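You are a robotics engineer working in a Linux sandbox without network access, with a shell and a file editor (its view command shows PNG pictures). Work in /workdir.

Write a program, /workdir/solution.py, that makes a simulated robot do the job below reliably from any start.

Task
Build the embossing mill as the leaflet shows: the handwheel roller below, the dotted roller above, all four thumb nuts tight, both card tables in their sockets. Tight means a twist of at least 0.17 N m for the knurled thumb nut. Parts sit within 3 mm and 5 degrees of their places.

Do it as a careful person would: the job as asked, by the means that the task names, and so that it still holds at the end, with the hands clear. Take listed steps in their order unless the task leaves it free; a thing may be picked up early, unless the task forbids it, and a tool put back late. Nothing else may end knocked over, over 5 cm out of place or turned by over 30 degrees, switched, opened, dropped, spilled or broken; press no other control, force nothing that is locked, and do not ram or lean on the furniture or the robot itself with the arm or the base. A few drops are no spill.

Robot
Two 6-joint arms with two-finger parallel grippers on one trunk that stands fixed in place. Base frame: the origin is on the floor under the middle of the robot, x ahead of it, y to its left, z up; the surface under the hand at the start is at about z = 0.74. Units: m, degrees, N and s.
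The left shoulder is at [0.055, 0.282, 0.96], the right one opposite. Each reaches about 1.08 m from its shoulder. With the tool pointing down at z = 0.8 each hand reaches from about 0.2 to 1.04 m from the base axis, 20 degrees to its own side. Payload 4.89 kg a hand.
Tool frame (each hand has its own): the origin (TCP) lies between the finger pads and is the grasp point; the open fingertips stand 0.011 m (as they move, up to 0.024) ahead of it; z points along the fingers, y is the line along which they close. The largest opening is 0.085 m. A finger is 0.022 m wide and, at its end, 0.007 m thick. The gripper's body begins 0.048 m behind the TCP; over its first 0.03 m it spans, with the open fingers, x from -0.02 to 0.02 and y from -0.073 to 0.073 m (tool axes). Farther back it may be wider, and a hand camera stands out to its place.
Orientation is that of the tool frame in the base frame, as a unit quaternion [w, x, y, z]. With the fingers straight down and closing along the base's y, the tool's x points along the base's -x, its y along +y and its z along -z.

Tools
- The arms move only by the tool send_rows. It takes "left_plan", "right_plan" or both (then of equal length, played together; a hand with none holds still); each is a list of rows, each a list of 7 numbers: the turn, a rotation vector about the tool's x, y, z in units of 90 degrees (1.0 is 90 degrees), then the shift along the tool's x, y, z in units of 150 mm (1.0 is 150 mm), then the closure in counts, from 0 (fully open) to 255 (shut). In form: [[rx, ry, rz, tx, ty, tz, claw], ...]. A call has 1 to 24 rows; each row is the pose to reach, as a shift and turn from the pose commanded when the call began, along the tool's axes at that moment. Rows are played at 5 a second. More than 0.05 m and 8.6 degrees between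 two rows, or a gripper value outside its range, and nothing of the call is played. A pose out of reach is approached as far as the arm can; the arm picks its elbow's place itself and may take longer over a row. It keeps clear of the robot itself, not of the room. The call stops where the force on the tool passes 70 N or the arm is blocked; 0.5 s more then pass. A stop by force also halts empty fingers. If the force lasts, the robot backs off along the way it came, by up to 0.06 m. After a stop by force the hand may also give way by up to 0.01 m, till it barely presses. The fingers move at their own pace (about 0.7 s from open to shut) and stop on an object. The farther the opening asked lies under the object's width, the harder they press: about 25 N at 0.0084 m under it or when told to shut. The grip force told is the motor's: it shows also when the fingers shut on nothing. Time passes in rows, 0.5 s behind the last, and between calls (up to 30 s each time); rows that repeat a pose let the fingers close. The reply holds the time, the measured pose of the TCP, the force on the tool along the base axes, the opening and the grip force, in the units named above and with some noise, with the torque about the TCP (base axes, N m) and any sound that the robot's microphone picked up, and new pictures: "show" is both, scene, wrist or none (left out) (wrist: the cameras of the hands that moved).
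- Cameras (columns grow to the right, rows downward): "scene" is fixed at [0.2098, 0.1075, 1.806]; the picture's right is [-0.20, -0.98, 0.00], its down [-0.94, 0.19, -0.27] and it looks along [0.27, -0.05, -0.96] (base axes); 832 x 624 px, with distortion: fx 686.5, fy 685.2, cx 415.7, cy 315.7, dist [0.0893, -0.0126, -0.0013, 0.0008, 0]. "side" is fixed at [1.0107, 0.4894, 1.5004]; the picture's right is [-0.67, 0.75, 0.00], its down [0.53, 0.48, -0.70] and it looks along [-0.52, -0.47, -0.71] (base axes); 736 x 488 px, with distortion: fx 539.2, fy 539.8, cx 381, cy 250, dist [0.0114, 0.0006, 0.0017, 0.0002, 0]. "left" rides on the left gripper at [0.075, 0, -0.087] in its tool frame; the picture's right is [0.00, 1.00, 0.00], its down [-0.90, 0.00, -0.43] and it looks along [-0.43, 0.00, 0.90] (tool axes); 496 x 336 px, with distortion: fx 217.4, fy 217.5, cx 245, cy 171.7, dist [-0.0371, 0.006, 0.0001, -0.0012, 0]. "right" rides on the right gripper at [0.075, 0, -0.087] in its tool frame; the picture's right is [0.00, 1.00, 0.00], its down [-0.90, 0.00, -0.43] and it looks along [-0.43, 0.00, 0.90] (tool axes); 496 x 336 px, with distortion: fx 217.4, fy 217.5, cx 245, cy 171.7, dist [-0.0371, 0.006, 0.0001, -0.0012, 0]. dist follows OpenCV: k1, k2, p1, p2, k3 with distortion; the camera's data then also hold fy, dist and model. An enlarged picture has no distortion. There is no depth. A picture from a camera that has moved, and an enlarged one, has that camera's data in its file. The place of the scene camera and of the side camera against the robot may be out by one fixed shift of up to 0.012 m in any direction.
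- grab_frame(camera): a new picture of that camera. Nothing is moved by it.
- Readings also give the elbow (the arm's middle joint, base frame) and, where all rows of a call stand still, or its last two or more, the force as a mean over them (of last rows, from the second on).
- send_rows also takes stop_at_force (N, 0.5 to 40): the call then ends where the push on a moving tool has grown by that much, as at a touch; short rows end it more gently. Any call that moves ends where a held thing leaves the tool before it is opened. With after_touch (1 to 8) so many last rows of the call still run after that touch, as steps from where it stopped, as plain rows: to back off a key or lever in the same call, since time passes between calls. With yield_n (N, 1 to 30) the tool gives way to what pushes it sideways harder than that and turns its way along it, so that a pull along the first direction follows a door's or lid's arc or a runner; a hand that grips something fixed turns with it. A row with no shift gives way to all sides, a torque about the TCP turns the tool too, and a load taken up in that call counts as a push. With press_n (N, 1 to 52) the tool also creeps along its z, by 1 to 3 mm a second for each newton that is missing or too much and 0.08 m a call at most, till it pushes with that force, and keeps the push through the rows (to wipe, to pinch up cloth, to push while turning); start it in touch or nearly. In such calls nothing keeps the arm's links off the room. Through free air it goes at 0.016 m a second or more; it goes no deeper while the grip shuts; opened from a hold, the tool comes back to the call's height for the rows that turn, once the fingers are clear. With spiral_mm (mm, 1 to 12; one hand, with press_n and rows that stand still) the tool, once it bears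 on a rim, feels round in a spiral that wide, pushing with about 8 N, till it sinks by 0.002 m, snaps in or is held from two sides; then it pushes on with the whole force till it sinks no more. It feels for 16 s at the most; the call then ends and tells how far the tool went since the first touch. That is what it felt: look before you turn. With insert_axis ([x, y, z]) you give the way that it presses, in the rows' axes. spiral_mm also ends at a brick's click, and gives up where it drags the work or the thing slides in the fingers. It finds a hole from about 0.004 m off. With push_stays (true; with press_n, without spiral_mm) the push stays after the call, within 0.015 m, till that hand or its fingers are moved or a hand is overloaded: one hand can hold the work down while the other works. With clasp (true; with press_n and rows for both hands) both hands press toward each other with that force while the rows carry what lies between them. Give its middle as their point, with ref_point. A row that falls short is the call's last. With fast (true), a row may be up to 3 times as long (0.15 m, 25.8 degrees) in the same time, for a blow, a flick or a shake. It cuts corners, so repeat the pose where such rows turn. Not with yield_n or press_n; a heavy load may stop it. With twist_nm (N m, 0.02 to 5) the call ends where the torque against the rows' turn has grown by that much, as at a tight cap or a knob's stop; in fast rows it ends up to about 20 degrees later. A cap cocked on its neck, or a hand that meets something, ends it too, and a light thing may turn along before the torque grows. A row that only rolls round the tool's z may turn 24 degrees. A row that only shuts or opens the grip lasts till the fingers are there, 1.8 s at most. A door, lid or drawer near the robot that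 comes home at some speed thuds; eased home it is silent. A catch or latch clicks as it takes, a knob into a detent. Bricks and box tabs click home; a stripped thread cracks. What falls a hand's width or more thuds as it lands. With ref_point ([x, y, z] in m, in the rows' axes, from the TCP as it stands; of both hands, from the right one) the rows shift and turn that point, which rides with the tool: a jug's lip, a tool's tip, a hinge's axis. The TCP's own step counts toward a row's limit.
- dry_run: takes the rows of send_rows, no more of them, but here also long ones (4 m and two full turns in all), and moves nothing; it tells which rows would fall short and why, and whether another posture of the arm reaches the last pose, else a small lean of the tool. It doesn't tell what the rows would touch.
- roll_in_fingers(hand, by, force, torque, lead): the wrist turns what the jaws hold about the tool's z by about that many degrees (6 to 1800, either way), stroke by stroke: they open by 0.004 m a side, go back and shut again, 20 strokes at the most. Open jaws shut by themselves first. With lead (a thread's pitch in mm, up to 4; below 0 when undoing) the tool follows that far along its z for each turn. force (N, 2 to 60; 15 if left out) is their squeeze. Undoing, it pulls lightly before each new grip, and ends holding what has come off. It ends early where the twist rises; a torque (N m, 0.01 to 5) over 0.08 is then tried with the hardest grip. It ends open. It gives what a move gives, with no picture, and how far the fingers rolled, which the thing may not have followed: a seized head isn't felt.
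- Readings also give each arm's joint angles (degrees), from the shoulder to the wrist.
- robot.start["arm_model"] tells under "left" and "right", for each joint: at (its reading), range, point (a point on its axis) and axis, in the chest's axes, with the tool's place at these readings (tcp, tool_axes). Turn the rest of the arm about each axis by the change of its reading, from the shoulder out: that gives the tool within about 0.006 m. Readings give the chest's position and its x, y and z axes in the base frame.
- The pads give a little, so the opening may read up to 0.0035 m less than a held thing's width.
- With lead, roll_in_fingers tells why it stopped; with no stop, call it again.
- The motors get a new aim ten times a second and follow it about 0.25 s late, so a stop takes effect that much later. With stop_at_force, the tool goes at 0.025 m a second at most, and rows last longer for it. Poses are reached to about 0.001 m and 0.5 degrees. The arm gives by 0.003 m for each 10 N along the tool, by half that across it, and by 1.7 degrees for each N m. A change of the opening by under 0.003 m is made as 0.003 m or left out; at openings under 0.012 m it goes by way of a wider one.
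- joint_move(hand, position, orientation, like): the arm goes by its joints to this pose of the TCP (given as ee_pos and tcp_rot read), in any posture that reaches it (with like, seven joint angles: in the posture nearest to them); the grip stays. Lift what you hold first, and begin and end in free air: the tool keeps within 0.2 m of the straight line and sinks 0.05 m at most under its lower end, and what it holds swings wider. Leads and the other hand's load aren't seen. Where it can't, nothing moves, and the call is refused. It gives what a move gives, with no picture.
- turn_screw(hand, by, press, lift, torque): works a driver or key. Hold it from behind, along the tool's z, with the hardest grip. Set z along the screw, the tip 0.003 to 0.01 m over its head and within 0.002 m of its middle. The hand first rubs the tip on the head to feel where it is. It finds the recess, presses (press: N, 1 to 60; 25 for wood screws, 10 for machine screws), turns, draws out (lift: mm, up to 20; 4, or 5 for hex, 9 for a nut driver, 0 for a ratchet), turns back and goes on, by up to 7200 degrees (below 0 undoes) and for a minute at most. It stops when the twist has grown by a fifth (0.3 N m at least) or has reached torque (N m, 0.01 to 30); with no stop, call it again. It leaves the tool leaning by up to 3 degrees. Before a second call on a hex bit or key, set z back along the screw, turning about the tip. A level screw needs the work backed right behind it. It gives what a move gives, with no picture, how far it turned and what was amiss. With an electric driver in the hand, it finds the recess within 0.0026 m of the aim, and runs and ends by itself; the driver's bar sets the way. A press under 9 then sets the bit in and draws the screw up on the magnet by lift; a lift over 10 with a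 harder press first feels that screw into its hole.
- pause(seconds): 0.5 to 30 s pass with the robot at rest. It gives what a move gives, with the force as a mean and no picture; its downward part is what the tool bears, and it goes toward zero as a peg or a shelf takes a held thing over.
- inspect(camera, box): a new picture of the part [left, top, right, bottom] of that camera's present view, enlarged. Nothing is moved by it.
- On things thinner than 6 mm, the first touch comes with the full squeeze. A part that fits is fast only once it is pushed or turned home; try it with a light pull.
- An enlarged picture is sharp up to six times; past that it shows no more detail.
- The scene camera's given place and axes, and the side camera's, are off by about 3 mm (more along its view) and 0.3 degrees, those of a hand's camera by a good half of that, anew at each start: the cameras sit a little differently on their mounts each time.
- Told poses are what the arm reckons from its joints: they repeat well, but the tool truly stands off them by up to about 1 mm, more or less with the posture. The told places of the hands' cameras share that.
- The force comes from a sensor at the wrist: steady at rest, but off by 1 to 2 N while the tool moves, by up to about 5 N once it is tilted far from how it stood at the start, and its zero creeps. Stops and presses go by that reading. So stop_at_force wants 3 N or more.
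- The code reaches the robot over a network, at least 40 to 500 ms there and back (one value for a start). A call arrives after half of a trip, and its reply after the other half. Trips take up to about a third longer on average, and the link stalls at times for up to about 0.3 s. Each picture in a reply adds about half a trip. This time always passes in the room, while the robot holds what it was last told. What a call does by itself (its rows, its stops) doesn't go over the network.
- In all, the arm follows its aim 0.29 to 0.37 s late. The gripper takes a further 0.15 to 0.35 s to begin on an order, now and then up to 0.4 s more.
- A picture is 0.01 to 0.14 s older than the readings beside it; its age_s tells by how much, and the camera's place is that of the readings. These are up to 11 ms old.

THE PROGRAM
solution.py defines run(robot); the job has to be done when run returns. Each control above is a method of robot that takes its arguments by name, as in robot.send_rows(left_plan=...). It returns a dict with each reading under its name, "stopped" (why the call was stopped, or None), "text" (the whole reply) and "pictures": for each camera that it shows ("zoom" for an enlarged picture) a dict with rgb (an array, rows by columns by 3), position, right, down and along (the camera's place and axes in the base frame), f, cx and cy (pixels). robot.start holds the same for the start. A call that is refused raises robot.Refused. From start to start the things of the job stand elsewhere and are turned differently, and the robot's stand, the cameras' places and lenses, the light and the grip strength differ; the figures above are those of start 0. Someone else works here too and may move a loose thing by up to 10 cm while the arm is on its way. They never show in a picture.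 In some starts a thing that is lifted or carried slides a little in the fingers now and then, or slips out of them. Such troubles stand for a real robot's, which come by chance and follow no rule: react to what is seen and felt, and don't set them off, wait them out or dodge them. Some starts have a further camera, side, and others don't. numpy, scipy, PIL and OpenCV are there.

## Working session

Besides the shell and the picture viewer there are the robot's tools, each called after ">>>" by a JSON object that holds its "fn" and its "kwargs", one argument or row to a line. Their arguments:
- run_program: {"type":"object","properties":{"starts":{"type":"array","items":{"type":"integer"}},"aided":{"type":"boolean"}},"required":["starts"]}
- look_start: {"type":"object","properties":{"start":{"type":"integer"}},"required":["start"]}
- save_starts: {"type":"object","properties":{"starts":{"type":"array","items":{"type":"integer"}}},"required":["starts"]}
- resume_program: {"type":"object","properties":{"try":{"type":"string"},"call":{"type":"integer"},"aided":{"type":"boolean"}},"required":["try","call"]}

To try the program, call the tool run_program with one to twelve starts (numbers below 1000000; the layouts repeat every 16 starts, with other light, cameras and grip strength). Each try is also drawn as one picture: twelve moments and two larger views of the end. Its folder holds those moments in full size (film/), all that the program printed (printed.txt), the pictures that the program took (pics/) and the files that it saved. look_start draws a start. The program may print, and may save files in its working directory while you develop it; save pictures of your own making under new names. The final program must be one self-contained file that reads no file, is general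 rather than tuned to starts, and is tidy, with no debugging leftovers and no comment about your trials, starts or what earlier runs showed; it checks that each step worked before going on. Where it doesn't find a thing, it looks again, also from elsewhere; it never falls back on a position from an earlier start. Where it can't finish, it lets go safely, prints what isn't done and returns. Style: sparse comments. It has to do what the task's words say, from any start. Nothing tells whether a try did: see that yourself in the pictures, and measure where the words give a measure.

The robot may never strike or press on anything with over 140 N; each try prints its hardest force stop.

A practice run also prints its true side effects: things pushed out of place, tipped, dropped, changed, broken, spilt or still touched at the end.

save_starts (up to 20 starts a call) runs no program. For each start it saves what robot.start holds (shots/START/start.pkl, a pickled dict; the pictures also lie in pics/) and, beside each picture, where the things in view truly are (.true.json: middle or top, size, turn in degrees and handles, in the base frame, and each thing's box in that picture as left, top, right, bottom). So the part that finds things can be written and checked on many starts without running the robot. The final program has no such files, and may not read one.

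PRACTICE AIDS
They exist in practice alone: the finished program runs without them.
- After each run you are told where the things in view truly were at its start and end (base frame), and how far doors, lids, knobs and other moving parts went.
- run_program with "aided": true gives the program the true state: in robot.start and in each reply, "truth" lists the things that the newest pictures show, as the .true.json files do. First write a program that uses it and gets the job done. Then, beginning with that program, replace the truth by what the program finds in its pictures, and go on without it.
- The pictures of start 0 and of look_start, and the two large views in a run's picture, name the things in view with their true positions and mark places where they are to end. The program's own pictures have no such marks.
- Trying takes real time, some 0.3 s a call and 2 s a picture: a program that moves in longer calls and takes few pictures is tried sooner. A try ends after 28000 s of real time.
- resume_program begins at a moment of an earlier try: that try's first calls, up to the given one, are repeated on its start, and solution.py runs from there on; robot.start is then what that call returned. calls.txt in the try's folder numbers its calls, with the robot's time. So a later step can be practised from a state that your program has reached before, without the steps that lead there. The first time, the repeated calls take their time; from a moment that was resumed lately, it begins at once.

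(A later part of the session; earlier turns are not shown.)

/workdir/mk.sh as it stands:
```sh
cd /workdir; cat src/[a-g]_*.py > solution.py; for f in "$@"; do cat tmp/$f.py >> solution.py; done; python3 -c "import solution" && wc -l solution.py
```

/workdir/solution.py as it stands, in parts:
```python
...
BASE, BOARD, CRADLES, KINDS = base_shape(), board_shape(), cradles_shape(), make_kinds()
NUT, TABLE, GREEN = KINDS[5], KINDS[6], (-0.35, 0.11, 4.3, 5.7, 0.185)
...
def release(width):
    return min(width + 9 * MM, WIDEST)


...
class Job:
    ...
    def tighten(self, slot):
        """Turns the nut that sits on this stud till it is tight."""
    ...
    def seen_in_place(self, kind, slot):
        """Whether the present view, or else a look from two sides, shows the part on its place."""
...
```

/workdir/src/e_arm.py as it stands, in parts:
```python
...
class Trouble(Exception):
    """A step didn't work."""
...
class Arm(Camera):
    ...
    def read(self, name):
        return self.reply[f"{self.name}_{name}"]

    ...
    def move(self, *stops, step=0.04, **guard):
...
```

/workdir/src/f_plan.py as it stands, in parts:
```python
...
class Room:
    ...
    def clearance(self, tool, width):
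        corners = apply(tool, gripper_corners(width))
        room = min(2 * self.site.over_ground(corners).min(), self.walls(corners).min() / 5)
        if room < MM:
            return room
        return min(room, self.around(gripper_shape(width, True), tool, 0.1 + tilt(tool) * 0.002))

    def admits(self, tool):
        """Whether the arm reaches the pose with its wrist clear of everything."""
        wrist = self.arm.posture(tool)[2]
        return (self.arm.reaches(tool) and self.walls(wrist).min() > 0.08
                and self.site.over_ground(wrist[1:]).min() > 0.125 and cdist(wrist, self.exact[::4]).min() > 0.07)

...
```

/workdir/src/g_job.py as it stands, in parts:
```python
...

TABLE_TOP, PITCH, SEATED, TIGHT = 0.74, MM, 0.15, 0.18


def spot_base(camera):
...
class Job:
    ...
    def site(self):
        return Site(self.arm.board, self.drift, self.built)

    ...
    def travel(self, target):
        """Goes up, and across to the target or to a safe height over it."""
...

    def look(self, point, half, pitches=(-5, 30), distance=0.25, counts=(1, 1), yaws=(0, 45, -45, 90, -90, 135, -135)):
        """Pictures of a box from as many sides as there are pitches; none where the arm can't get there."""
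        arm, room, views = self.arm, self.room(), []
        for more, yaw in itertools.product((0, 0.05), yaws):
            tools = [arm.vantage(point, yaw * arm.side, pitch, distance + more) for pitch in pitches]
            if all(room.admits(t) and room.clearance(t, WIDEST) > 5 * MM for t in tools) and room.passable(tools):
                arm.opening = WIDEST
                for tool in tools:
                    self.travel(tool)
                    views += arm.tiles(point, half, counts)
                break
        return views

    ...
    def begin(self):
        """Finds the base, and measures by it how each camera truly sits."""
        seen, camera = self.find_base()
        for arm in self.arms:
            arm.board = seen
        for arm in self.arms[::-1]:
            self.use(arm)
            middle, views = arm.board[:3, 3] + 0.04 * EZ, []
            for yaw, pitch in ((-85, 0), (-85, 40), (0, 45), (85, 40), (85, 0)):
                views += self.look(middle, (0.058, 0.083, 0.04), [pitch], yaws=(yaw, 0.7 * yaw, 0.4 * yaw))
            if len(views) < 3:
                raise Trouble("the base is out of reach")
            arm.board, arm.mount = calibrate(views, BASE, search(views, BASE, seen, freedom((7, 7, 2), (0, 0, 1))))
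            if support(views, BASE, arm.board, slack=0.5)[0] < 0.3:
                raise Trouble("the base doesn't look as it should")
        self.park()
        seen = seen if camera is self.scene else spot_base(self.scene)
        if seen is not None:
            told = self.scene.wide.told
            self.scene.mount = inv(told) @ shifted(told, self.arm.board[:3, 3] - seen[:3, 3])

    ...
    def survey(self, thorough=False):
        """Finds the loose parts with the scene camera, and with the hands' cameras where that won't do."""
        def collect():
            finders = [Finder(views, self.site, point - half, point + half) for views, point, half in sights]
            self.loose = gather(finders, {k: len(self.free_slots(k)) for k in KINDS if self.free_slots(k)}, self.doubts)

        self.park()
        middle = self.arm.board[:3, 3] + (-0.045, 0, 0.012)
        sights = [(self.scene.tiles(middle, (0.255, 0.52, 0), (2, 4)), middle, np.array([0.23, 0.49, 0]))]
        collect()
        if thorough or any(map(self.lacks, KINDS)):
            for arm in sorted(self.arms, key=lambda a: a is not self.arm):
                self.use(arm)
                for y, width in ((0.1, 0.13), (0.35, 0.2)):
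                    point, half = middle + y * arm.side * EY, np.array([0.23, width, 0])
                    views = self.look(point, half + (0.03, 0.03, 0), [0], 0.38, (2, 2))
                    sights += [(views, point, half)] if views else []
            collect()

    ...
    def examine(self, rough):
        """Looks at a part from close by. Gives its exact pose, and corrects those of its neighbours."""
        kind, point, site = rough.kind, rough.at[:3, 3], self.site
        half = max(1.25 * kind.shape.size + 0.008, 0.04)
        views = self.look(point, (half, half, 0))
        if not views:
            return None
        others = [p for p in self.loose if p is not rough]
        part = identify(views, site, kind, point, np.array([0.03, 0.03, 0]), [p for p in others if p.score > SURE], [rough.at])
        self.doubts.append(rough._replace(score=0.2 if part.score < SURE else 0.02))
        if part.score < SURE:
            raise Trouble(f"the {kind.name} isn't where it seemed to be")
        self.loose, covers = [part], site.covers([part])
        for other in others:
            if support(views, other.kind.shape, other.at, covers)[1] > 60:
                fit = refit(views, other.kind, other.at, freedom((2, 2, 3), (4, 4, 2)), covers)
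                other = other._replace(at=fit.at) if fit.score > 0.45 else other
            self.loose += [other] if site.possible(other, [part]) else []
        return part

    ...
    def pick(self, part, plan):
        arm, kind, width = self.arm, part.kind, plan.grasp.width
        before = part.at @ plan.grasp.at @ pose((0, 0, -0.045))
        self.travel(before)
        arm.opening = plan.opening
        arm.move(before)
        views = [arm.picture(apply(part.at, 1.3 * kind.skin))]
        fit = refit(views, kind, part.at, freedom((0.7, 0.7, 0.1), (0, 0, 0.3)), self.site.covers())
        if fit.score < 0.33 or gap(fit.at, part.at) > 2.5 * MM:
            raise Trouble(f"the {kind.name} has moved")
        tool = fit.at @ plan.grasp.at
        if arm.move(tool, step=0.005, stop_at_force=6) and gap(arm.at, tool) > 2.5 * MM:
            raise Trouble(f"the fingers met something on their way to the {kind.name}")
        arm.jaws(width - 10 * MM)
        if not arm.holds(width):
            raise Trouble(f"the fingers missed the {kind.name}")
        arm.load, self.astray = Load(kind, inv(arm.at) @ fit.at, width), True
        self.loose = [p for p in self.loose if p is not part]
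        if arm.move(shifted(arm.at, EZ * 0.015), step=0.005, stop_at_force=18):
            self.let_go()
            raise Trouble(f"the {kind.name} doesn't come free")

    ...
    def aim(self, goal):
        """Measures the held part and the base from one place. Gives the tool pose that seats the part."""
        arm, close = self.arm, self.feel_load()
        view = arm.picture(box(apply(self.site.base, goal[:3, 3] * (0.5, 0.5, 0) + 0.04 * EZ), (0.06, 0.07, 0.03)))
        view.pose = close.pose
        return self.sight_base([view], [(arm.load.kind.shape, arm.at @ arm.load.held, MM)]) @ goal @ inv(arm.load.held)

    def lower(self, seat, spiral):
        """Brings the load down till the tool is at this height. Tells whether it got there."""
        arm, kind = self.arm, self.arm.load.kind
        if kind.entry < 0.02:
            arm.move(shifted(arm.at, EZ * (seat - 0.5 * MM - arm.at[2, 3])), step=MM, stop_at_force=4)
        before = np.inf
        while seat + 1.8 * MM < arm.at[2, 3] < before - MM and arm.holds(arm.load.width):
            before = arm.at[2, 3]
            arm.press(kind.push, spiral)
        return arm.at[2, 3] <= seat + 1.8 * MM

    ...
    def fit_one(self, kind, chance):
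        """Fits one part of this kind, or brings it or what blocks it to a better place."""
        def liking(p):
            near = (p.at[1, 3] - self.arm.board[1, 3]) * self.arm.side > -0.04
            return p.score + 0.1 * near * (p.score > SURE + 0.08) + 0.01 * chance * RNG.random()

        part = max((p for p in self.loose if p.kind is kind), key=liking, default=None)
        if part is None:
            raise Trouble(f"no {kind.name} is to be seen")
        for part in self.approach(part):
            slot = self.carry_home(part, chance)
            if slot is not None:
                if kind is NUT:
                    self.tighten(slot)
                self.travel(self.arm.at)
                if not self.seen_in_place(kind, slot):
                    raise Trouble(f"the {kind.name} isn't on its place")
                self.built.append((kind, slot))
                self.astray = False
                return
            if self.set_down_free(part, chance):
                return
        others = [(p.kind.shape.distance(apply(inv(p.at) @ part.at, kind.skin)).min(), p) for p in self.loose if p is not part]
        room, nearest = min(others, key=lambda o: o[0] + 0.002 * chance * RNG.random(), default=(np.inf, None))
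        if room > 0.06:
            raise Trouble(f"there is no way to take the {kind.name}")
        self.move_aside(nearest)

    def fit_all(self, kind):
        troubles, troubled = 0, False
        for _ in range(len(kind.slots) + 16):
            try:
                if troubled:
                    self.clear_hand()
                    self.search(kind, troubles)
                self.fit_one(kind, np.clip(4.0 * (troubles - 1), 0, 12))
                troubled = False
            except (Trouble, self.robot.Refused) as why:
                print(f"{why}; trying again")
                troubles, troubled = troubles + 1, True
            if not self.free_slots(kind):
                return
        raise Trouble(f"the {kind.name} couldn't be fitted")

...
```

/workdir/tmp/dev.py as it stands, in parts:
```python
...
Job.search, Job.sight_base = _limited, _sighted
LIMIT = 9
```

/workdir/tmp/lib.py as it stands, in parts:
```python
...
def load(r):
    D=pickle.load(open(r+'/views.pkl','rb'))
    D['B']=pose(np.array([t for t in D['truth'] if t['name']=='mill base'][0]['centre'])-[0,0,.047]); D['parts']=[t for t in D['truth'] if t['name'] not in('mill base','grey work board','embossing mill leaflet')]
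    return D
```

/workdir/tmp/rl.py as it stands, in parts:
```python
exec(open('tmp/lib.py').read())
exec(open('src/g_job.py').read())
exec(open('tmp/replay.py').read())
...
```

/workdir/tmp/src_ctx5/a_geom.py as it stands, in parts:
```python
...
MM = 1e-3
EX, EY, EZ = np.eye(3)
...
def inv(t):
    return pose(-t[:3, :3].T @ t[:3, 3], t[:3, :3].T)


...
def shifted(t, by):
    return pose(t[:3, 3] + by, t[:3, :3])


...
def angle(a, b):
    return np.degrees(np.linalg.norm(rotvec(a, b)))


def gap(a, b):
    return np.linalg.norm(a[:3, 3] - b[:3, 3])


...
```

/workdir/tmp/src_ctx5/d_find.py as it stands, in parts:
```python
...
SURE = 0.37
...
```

View /workdir/tmp/a.jpg

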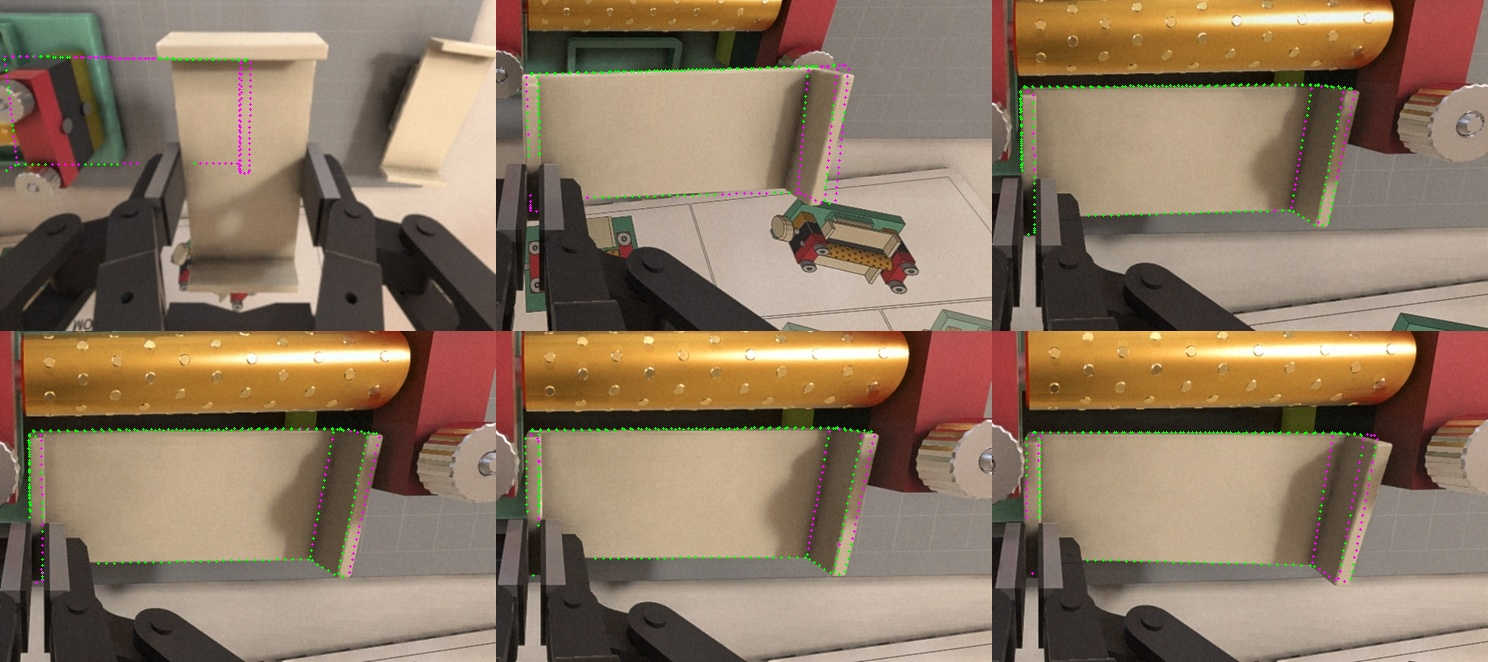

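```bash
cd /workdir && python3 - <<'E'
p='src/g_job.py'; s=open(p).read()
def rep(a,b,n=1):
    global s
    assert s.count(a)>=1,a
    s=s.replace(a,b)
rep('''    def look(self, point, half, pitches=(-5, 30), distance=0.25, counts=(1, 1), yaws=(0, 45, -45, 90, -90, 135, -135)):
        """Pictures of a box from as many sides as there are pitches; none where the arm can't get there."""
        arm, room, views = self.arm, self.room(), []
        for more, yaw in itertools.product((0, 0.05), yaws):
''','''    def look(self, point, half, choices=((-5, 30), (-8, -38)), distance=0.25, counts=(1, 1), yaws=ALL_ROUND):
        """Pictures of a box, from the first choice of pitches that the arm can take; none if there is no such."""
        arm, room, views = self.arm, self.room(), []
        for pitches, more, yaw in itertools.product(choices, (0, 0.05), yaws):
''')
rep('(0.058, 0.083, 0.04), [pitch], yaws','(0.058, 0.083, 0.04), [[pitch]], yaws')
rep('half + (0.03, 0.03, 0), [0], 0.38','half + (0.03, 0.03, 0), [[0], [-12]], 0.38')
rep('0.15, 0.18\n','0.15, 0.18\nALL_ROUND = (0, 45, -45, 90, -90, 135, -135)\n')
rep('''        self.doubts.append(rough._replace(score=0.2 if part.score < SURE else 0.02))
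        if part.score < SURE:
''','''        if part.score < SURE:
            self.doubts.append(rough._replace(score=0.12))
''')
rep('''        self.loose = [p for p in self.loose if p is not part]
        if arm.move(shifted(arm.at, EZ * 0.015)''','''        self.loose = [p for p in self.loose if p is not part]
        self.doubts = [p for p in self.doubts if gap(p.at, part.at) > 0.04]
        if arm.move(shifted(arm.at, EZ * 0.015)''')
rep('''            raise Trouble(f"no {kind.name} is to be seen")
''','''            raise Trouble(f"no {kind.name} is to be seen")
        self.doubts.append(part._replace(score=0.08))
''')
rep('''        arm, kind = self.arm, self.arm.load.kind
        self.travel(self.site.base @ goal @ inv(arm.load.held))
        for spiral in (3, 4, 5):
            seated, room = self.aim(goal), self.room()
            if room.clearance(seated, arm.load.width) < -3 * MM or not room.admits(seated):
                raise Trouble(f"the {kind.name} has turned in the fingers")
''','''        arm, (kind, taken, width) = self.arm, self.arm.load
        self.travel(self.site.base @ goal @ inv(taken))
        for spiral in (3, 4, 5):
            seated, room = self.aim(goal), self.room()
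            slid = gap(arm.load.held, taken) > 8 * MM or angle(arm.load.held, taken) > 8
            if slid or room.clearance(seated, width) < -3 * MM or not room.admits(seated):
                raise Trouble(f"the {kind.name} has slid in the fingers")
''')
rep('len(kind.slots) + 16','len(kind.slots) + 24')
open(p,'w').write(s)
p='tmp/dev.py'; s=open(p).read()
s=s.replace('LIMIT = 9','LIMIT = 20')
open(p,'w').write(s)
E
./mk.sh dev; cat runs/014_start165/calls.txt | sed -n '320,332p' | cut -c1-150
```

```text
1754 solution.py
320 560.4 s send_rows
321 560.5 s inspect
322 560.8 s inspect
323 562.0 s send_rows
324 565.3 s send_rows
325 566.4 s send_rows
326 568.0 s send_rows
327 569.1 s send_rows
328 569.2 s inspect
329 571.8 s send_rows
330 634.1 s roll_in_fingers
331 695.1 s roll_in_fingers
332 755.2 s roll_in_fingers
```

```bash
cd /workdir && grep -n "tighten \[" runs/014_start165/log.txt | head -2; python3 - <<'E'
import pickle,numpy as np
D=pickle.load(open('/workdir/runs/014_start165/rec.pkl','rb')); _,m,arms=pickle.load(open('/workdir/runs/014_start165/cal.pkl','rb'))
st=D['start']
def plain(v):
    if isinstance(v,np.ndarray): return v.tolist()
    if isinstance(v,dict): return {k:plain(x) for k,x in v.items() if k not in('rgb','text')}
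    if isinstance(v,(list,tuple)): return [plain(x) for x in v]
    return v
sz={k:p['rgb'].shape for k,p in st['pictures'].items()}
open('/workdir/tmp/ex_tight.py','w').write(f'''
def _run(robot):
    now, st = robot.start, {plain(st)!r}
    for k, s in {sz!r}.items(): st['pictures'][k]['rgb'] = np.zeros(s, np.uint8)
    robot.start = st
    job = Job(robot)
    for a, (b, m) in zip(job.arms, {plain(arms)!r}): a.board, a.mount, a.reply = np.array(b), np.array(m), now
    job.arm = job.arms[1]; job.built = [(k, s) for k in KINDS[:5] for s in k.slots]
    slot = NUT.slots[3]
    job.arm.opening = release(NUT.grasps[0].width)
    job.tighten(slot); job.travel(job.arm.at); job.seen_in_place(NUT, slot)
    job.tighten(slot)
''')
E
python3 -c "
import solution as s; print([x[:3,3] for x in s.NUT.slots])"; ./mk.sh dev ex_tight
```

```text
523: 326    568   tighten [ 28.  -70.   86.5]
583: 361    844   tighten [-28.   70.   86.5]
[array([-0. ,  0.1,  0.1]), array([-0. , -0.1,  0.1]), array([0. , 0.1, 0.1]), array([ 0. , -0.1,  0.1])]
1766 solution.py
```

>>> {"fn": "resume_program", "kwargs": {
  "try": "014_start165",
  "call": 329
}}

```text
start 165: the program ran to its end; ended at 701 s after 70 calls; force stops 0; side effects: none; picture: runs/016_start165/film.png
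truly, at the start (base frame, m): lower bearing block middle [0.627, 0.248, 0.759], turned 77.0 degrees; lower bearing block middle [0.481, -0.237, 0.759], turned -41.0 degrees; spacer block middle [0.552, 0.185, 0.762], turned -90.0 degrees; spacer block middle [0.636, -0.369, 0.75], turned 75.0 degrees; bearing cap middle [0.483, -0.067, 0.757], turned 179.0 degrees; bearing cap middle [0.585, -0.203, 0.757], turned -21.0 degrees; handwheel roller middle [0.437, -0.091, 0.775], turned -90.0 degrees; dotted roller middle [0.437, 0.155, 0.775], turned -90.0 degrees; card table middle [0.589, 0.386, 0.772], turned 173.0 degrees; card table middle [0.555, -0.317, 0.772], turned 88.0 degrees; knurled thumb nut middle [0.389, 0.1, 0.755], turned 11.0 degrees; knurled thumb nut middle [0.483, 0.376, 0.755], turned 162.0 degrees; knurled thumb nut middle [0.673, -0.205, 0.755], turned 90.0 degrees; knurled thumb nut middle [0.385, -0.013, 0.755], turned -26.0 degrees; embossing mill leaflet middle [0.837, 0.122, 0.873], turned -82.0 degrees; mill base middle [0.582, 0.04, 0.796], turned -90.0 degrees
truly, at the end (base frame, m): lower bearing block middle [0.582, 0.11, 0.776], turned 90.0 degrees; lower bearing block middle [0.582, -0.03, 0.776], turned -90.0 degrees; spacer block middle [0.582, 0.111, 0.8], turned -90.0 degrees; spacer block middle [0.582, -0.03, 0.8], turned -90.0 degrees; bearing cap middle [0.583, -0.03, 0.821], turned -90.0 degrees; bearing cap middle [0.583, 0.111, 0.821], turned -90.0 degrees; handwheel roller middle [0.582, 0.025, 0.786], turned -90.0 degrees; dotted roller middle [0.582, 0.041, 0.812], turned -90.0 degrees; card table middle [0.589, 0.386, 0.772], turned 173.0 degrees; card table middle [0.555, -0.317, 0.772], turned 88.0 degrees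; knurled thumb nut middle [0.389, 0.1, 0.755], turned 11.0 degrees; knurled thumb nut middle [0.483, 0.376, 0.755], turned 162.0 degrees; knurled thumb nut middle [0.673, -0.205, 0.755], turned 90.0 degrees; knurled thumb nut middle [0.61, -0.03, 0.835], turned -24.0 degrees; mill base middle [0.582, 0.04, 0.796], turned -90.0 degrees; grey work board middle [0.522, 0.04, 0.759], turned -90.0 degrees
clock 701.4 calls 70
```

```bash
cd /workdir; cut -c1-210 runs/016_start165/log.txt | awk 'NR<12 || NR>28'
```

```text
   0      0  tighten [ 28.  -70.   86.5]
   1    573   - send r 2  [ 27.9 -69.9 131.3] z[ -0.3   0.3 -57.3] h90.1 w31.2 g0 [-0.1  0.5 -0.4] 
   2    574   - send r 2  [ 27.6 -69.9 146.2] z[ -0.2  -0.3 -57.3] h90.1 w31.2 g0 [ 0.2 -0.1 -0.7] 
   3    574     fit tighten s0.61 d[-0.2  0.1  0.8] a0.0
   4    576   - send r 8 {'stop_at_force': 6} [ 28.4 -69.2 113.6] z[  0.4   0.  -57.3] h90.1 w30.7 g0 [-0.2  0.1  0.7] 
   5    577   - send r 1  [ 28.3 -69.3 113.6] z[  0.4   0.  -57.3] h90.1 w30.7 g0 [-0.1  0.3  0.7] 
   6    580   - send r 8  [ 28.6 -69.7 113.8] z[  0.    0.4 -57.3] h-95.9 w31.2 g0 [0.2 0.4 0. ] 
   7    581   - send r 1  [ 28.5 -70.8 113.8] z[  0.1   0.3 -57.3] h-96.1 w21.6 g18 [-0.2 -3.   0.5] 
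   8    584   - send r 13 {'twist_nm': 0.15} [ 28.3 -70.1 113.1] z[  0.    0.  -57.3] h-31.3 w21.1 g18 [-2.4 -1.2 -0.1] 
   9    586   - send r 1  [ 28.2 -70.2 113.1] z[  0.3   0.2 -57.3] h-31.0 w30.7 g0 [0.4 0.2 0.1] 
  10    589   - send r 13  [ 28.7 -69.7 113.6] z[  0.1   0.3 -57.3] h-95.8 w30.7 g0 [0.2 0.2 0.3] 
  28    631   - send r 13 {'twist_nm': 0.15} [ 28.4 -70.2 109.1] z[  0.3   0.  -57.3] h-30.9 w21.1 g20 [-0.2 -0.2 -0.2] 
  29    632   - send r 1  [ 28.4 -70.2 109.2] z[  0.3   0.  -57.3] h-30.9 w30.7 g0 [ 0.2 -0.1 -0.1] 
  30    636   - send r 13  [ 28.8 -69.7 109.3] z[  0.3   0.5 -57.3] h-95.7 w30.7 g0 [0.2 0.2 0. ] 
  31    637   - send r 1  [ 28.7 -70.6 109.3] z[  0.3   0.2 -57.3] h-95.8 w21.6 g18 [-0.7 -2.7  0.1] 
  32    640   - send r 13 {'twist_nm': 0.15} [ 28.3 -70.  108.3] z[  0.2   0.1 -57.3] h-30.9 w21.1 g19 [-0.3 -0.5  0.1] 
  33    642   - send r 1  [ 28.3 -69.9 108.3] z[  0.1   0.2 -57.3] h-30.9 w30.7 g0 [-0.3  0.4 -0.1] 
  34    645   - send r 13  [ 28.5 -69.7 108.3] z[  0.1   0.3 -57.3] h-95.9 w30.7 g0 [ 0.5  0.1 -0.5] 
  35    646   - send r 1  [ 28.5 -70.3 108.3] z[  0.1   0.  -57.3] h-96.5 w21.6 g19 [-0.4 -2.2 -0.2] 
  36    648   - send r 13 {'twist_nm': 0.15} [ 29.2 -69.3 107.9] z[  0.2  -0.  -57.3] h137.2 w21.1 g19 [ 0.6 -0.7 -0.2] stopped in row 7 (right hand): the torque grew by the amount asked; the commanded pose is 
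  37    650   - send r 1  [ 29.2 -69.3 107.9] z[  0.2  -0.  -57.3] h137.2 w30.7 g0 [ 0.1 -0.3 -0.5] 
  38    652   - send r 6  [ 29.4 -69.2 108. ] z[  0.    0.1 -57.3] h-96.1 w30.7 g0 [ 0.5  0.1 -0.2] 
  39    653   - send r 1  [ 29.4 -70.4 108.4] z[  0.   -0.2 -57.3] h-95.9 w21.6 g19 [-1.2 -3.   0.7] 
  40    655   - send r 23 {'twist_nm': 0.18} [ 29.6 -70.6 108.5] z[  0.1   0.  -57.3] h-103.9 w21.1 g19 [ 0.1  0.2 -0.1] stopped in row 4 (right hand): the torque grew by the amount asked; the commanded pose is
  41    656   - send r 1  [ 29.6 -70.6 108.5] z[  0.1   0.  -57.3] h-103.9 w30.7 g0 [ 0.   0.3 -0.2] 
  42    657   - send r 1  [ 29.6 -70.6 108.5] z[  0.1   0.  -57.3] h-95.9 w30.7 g0 [-0.4  0.3 -0.3] 
  43    658   - send r 1  [ 29.6 -70.5 108.6] z[  0.1   0.  -57.3] h-95.9 w21.6 g19 [-0.3  0.8  0. ] 
  44    662   - send r 16  [ 28.7 -71.  108.1] z[ -0.2  -0.1 -57.3] h-156.3 w21.6 g19 [-2.4 -1.9  0.8] 
  45    664   - send r 1  [ 29.4 -70.8 108.3] z[  0.2   0.1 -57.3] h-156.3 w30.7 g0 [0.1 0.  0. ] 
  46    665   - send r 4  [ 29.4 -70.4 143.3] z[  0.2   0.1 -57.3] h-156.3 w30.7 g0 [ 0.   0.2 -0.8] 
  47    666  - send r 2  [ 29.3 -70.4 143.2] z[  0.2   0.1 -57.3] h-156.3 w30.7 g0 [-0.3  0.3 -0.7] 
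  47    666  seen_in_place thumb nut [ 28.  -70.   86.5]
  48    666     fit seen_in_place s0.68 d[ 1.  -0.6  2.8] a3.0
  50    670   - send r 16  [ 96.2 -69.8 229.8] z[-16.8   0.1 -54.8] h90.2 w85.1 g0 [-0.6  0.1  0.1] 
  52    673   - send r 6  [  0.2 -70.9 243.6] z[ 17.7  -0.1 -54.5] h89.8 w85.1 g0 [ 0.2 -0.3 -0.2] 
  53    673     fit seen_in_place s0.50 d[0.1 0.1 0.5] a2.5
  53    673  = seen_in_place True cpu 0.4
  53    673  tighten [ 28.  -70.   86.5]
  54    675   - send r 4  [ 28.1 -69.8 146.6] z[  0.3  -0.2 -57.3] h90.1 w30.4 g0 [-0.4  0.   0.1] 
  55    675     fit tighten s0.56 d[ 0.5 -0.  -6.1] a0.0
  56    678   - send r 9 {'stop_at_force': 6} [ 28.2 -69.6 108. ] z[ -0.1   0.4 -57.3] h89.6 w30.4 g0 [0.3 0.  0.1] 
  57    679   - send r 1  [ 28.2 -69.6 108.1] z[ -0.1   0.4 -57.3] h89.6 w30.4 g0 [0.5 0.2 0.1] 
  58    681   - send r 8  [ 28.2 -69.5 108. ] z[ -0.2   0.3 -57.3] h-95.8 w30.4 g0 [-0.3  0.4 -0.6] 
  59    683   - send r 1  [ 28.2 -70.4 108. ] z[ -0.2   0.2 -57.3] h-95.8 w21.6 g20 [-0.8 -2.4  0.2] 
  60    684   - send r 13 {'twist_nm': 0.15} [ 27.4 -69.9 107.9] z[ -0.1   0.  -57.3] h-106.5 w21.6 g19 [-1.6 -0.8 -0.2] stopped in row 3 (right hand): the torque grew by the amount asked; the commanded pose is
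  61    685   - send r 1  [ 27.5 -69.9 108. ] z[ -0.1  -0.1 -57.3] h-106.5 w30.7 g0 [ 0.1 -0.2 -0.1] 
  62    686   - send r 1  [ 27.5 -69.8 108. ] z[ -0.1   0.  -57.3] h-96.1 w30.7 g0 [0.2 0.5 0.4] 
  63    687   - send r 1  [ 27.5 -70.  108.1] z[ -0.1  -0.1 -57.3] h-96.1 w22.1 g20 [-0.3 -0.9  0.7] 
  64    691   - send r 23 {'twist_nm': 0.18} [ 27.8 -69.8 108. ] z[ -0.2   0.2 -57.3] h-127.4 w21.1 g19 [ 0.   0.1 -0.1] stopped in row 8 (right hand): the torque grew by the amount asked; the commanded pose is
  65    692   - send r 1  [ 27.8 -69.8 108.1] z[ -0.2   0.2 -57.3] h-127.0 w30.7 g0 [-0.2  0.2 -0.3] 
  66    693   - send r 2  [ 27.8 -69.7 108.1] z[ -0.2   0.  -57.3] h-96.1 w30.7 g0 [ 0.1  0.1 -0.2] 
  67    695   - send r 1  [ 27.8 -70.  108.1] z[ -0.2   0.  -57.3] h-96.2 w21.1 g18 [-0.1 -1.7 -0.1] 
  68    698   - send r 16  [ 27.9 -69.6 108.1] z[ -0.1   0.1 -57.3] h-156.1 w21.6 g18 [ 1.2  0.1 -0.1] 
  69    700   - send r 1  [ 27.9 -69.6 108.1] z[ -0.1   0.1 -57.3] h-156.1 w30.7 g0 [ 0.3 -0.1 -0.1] 
  70    701   - send r 4  [ 27.8 -69.8 142.8] z[ -0.1   0.1 -57.3] h-156.1 w30.7 g0 [ 0.3 -0.4 -0.6] 
```

```bash
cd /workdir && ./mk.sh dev
```

```text
1754 solution.py
```

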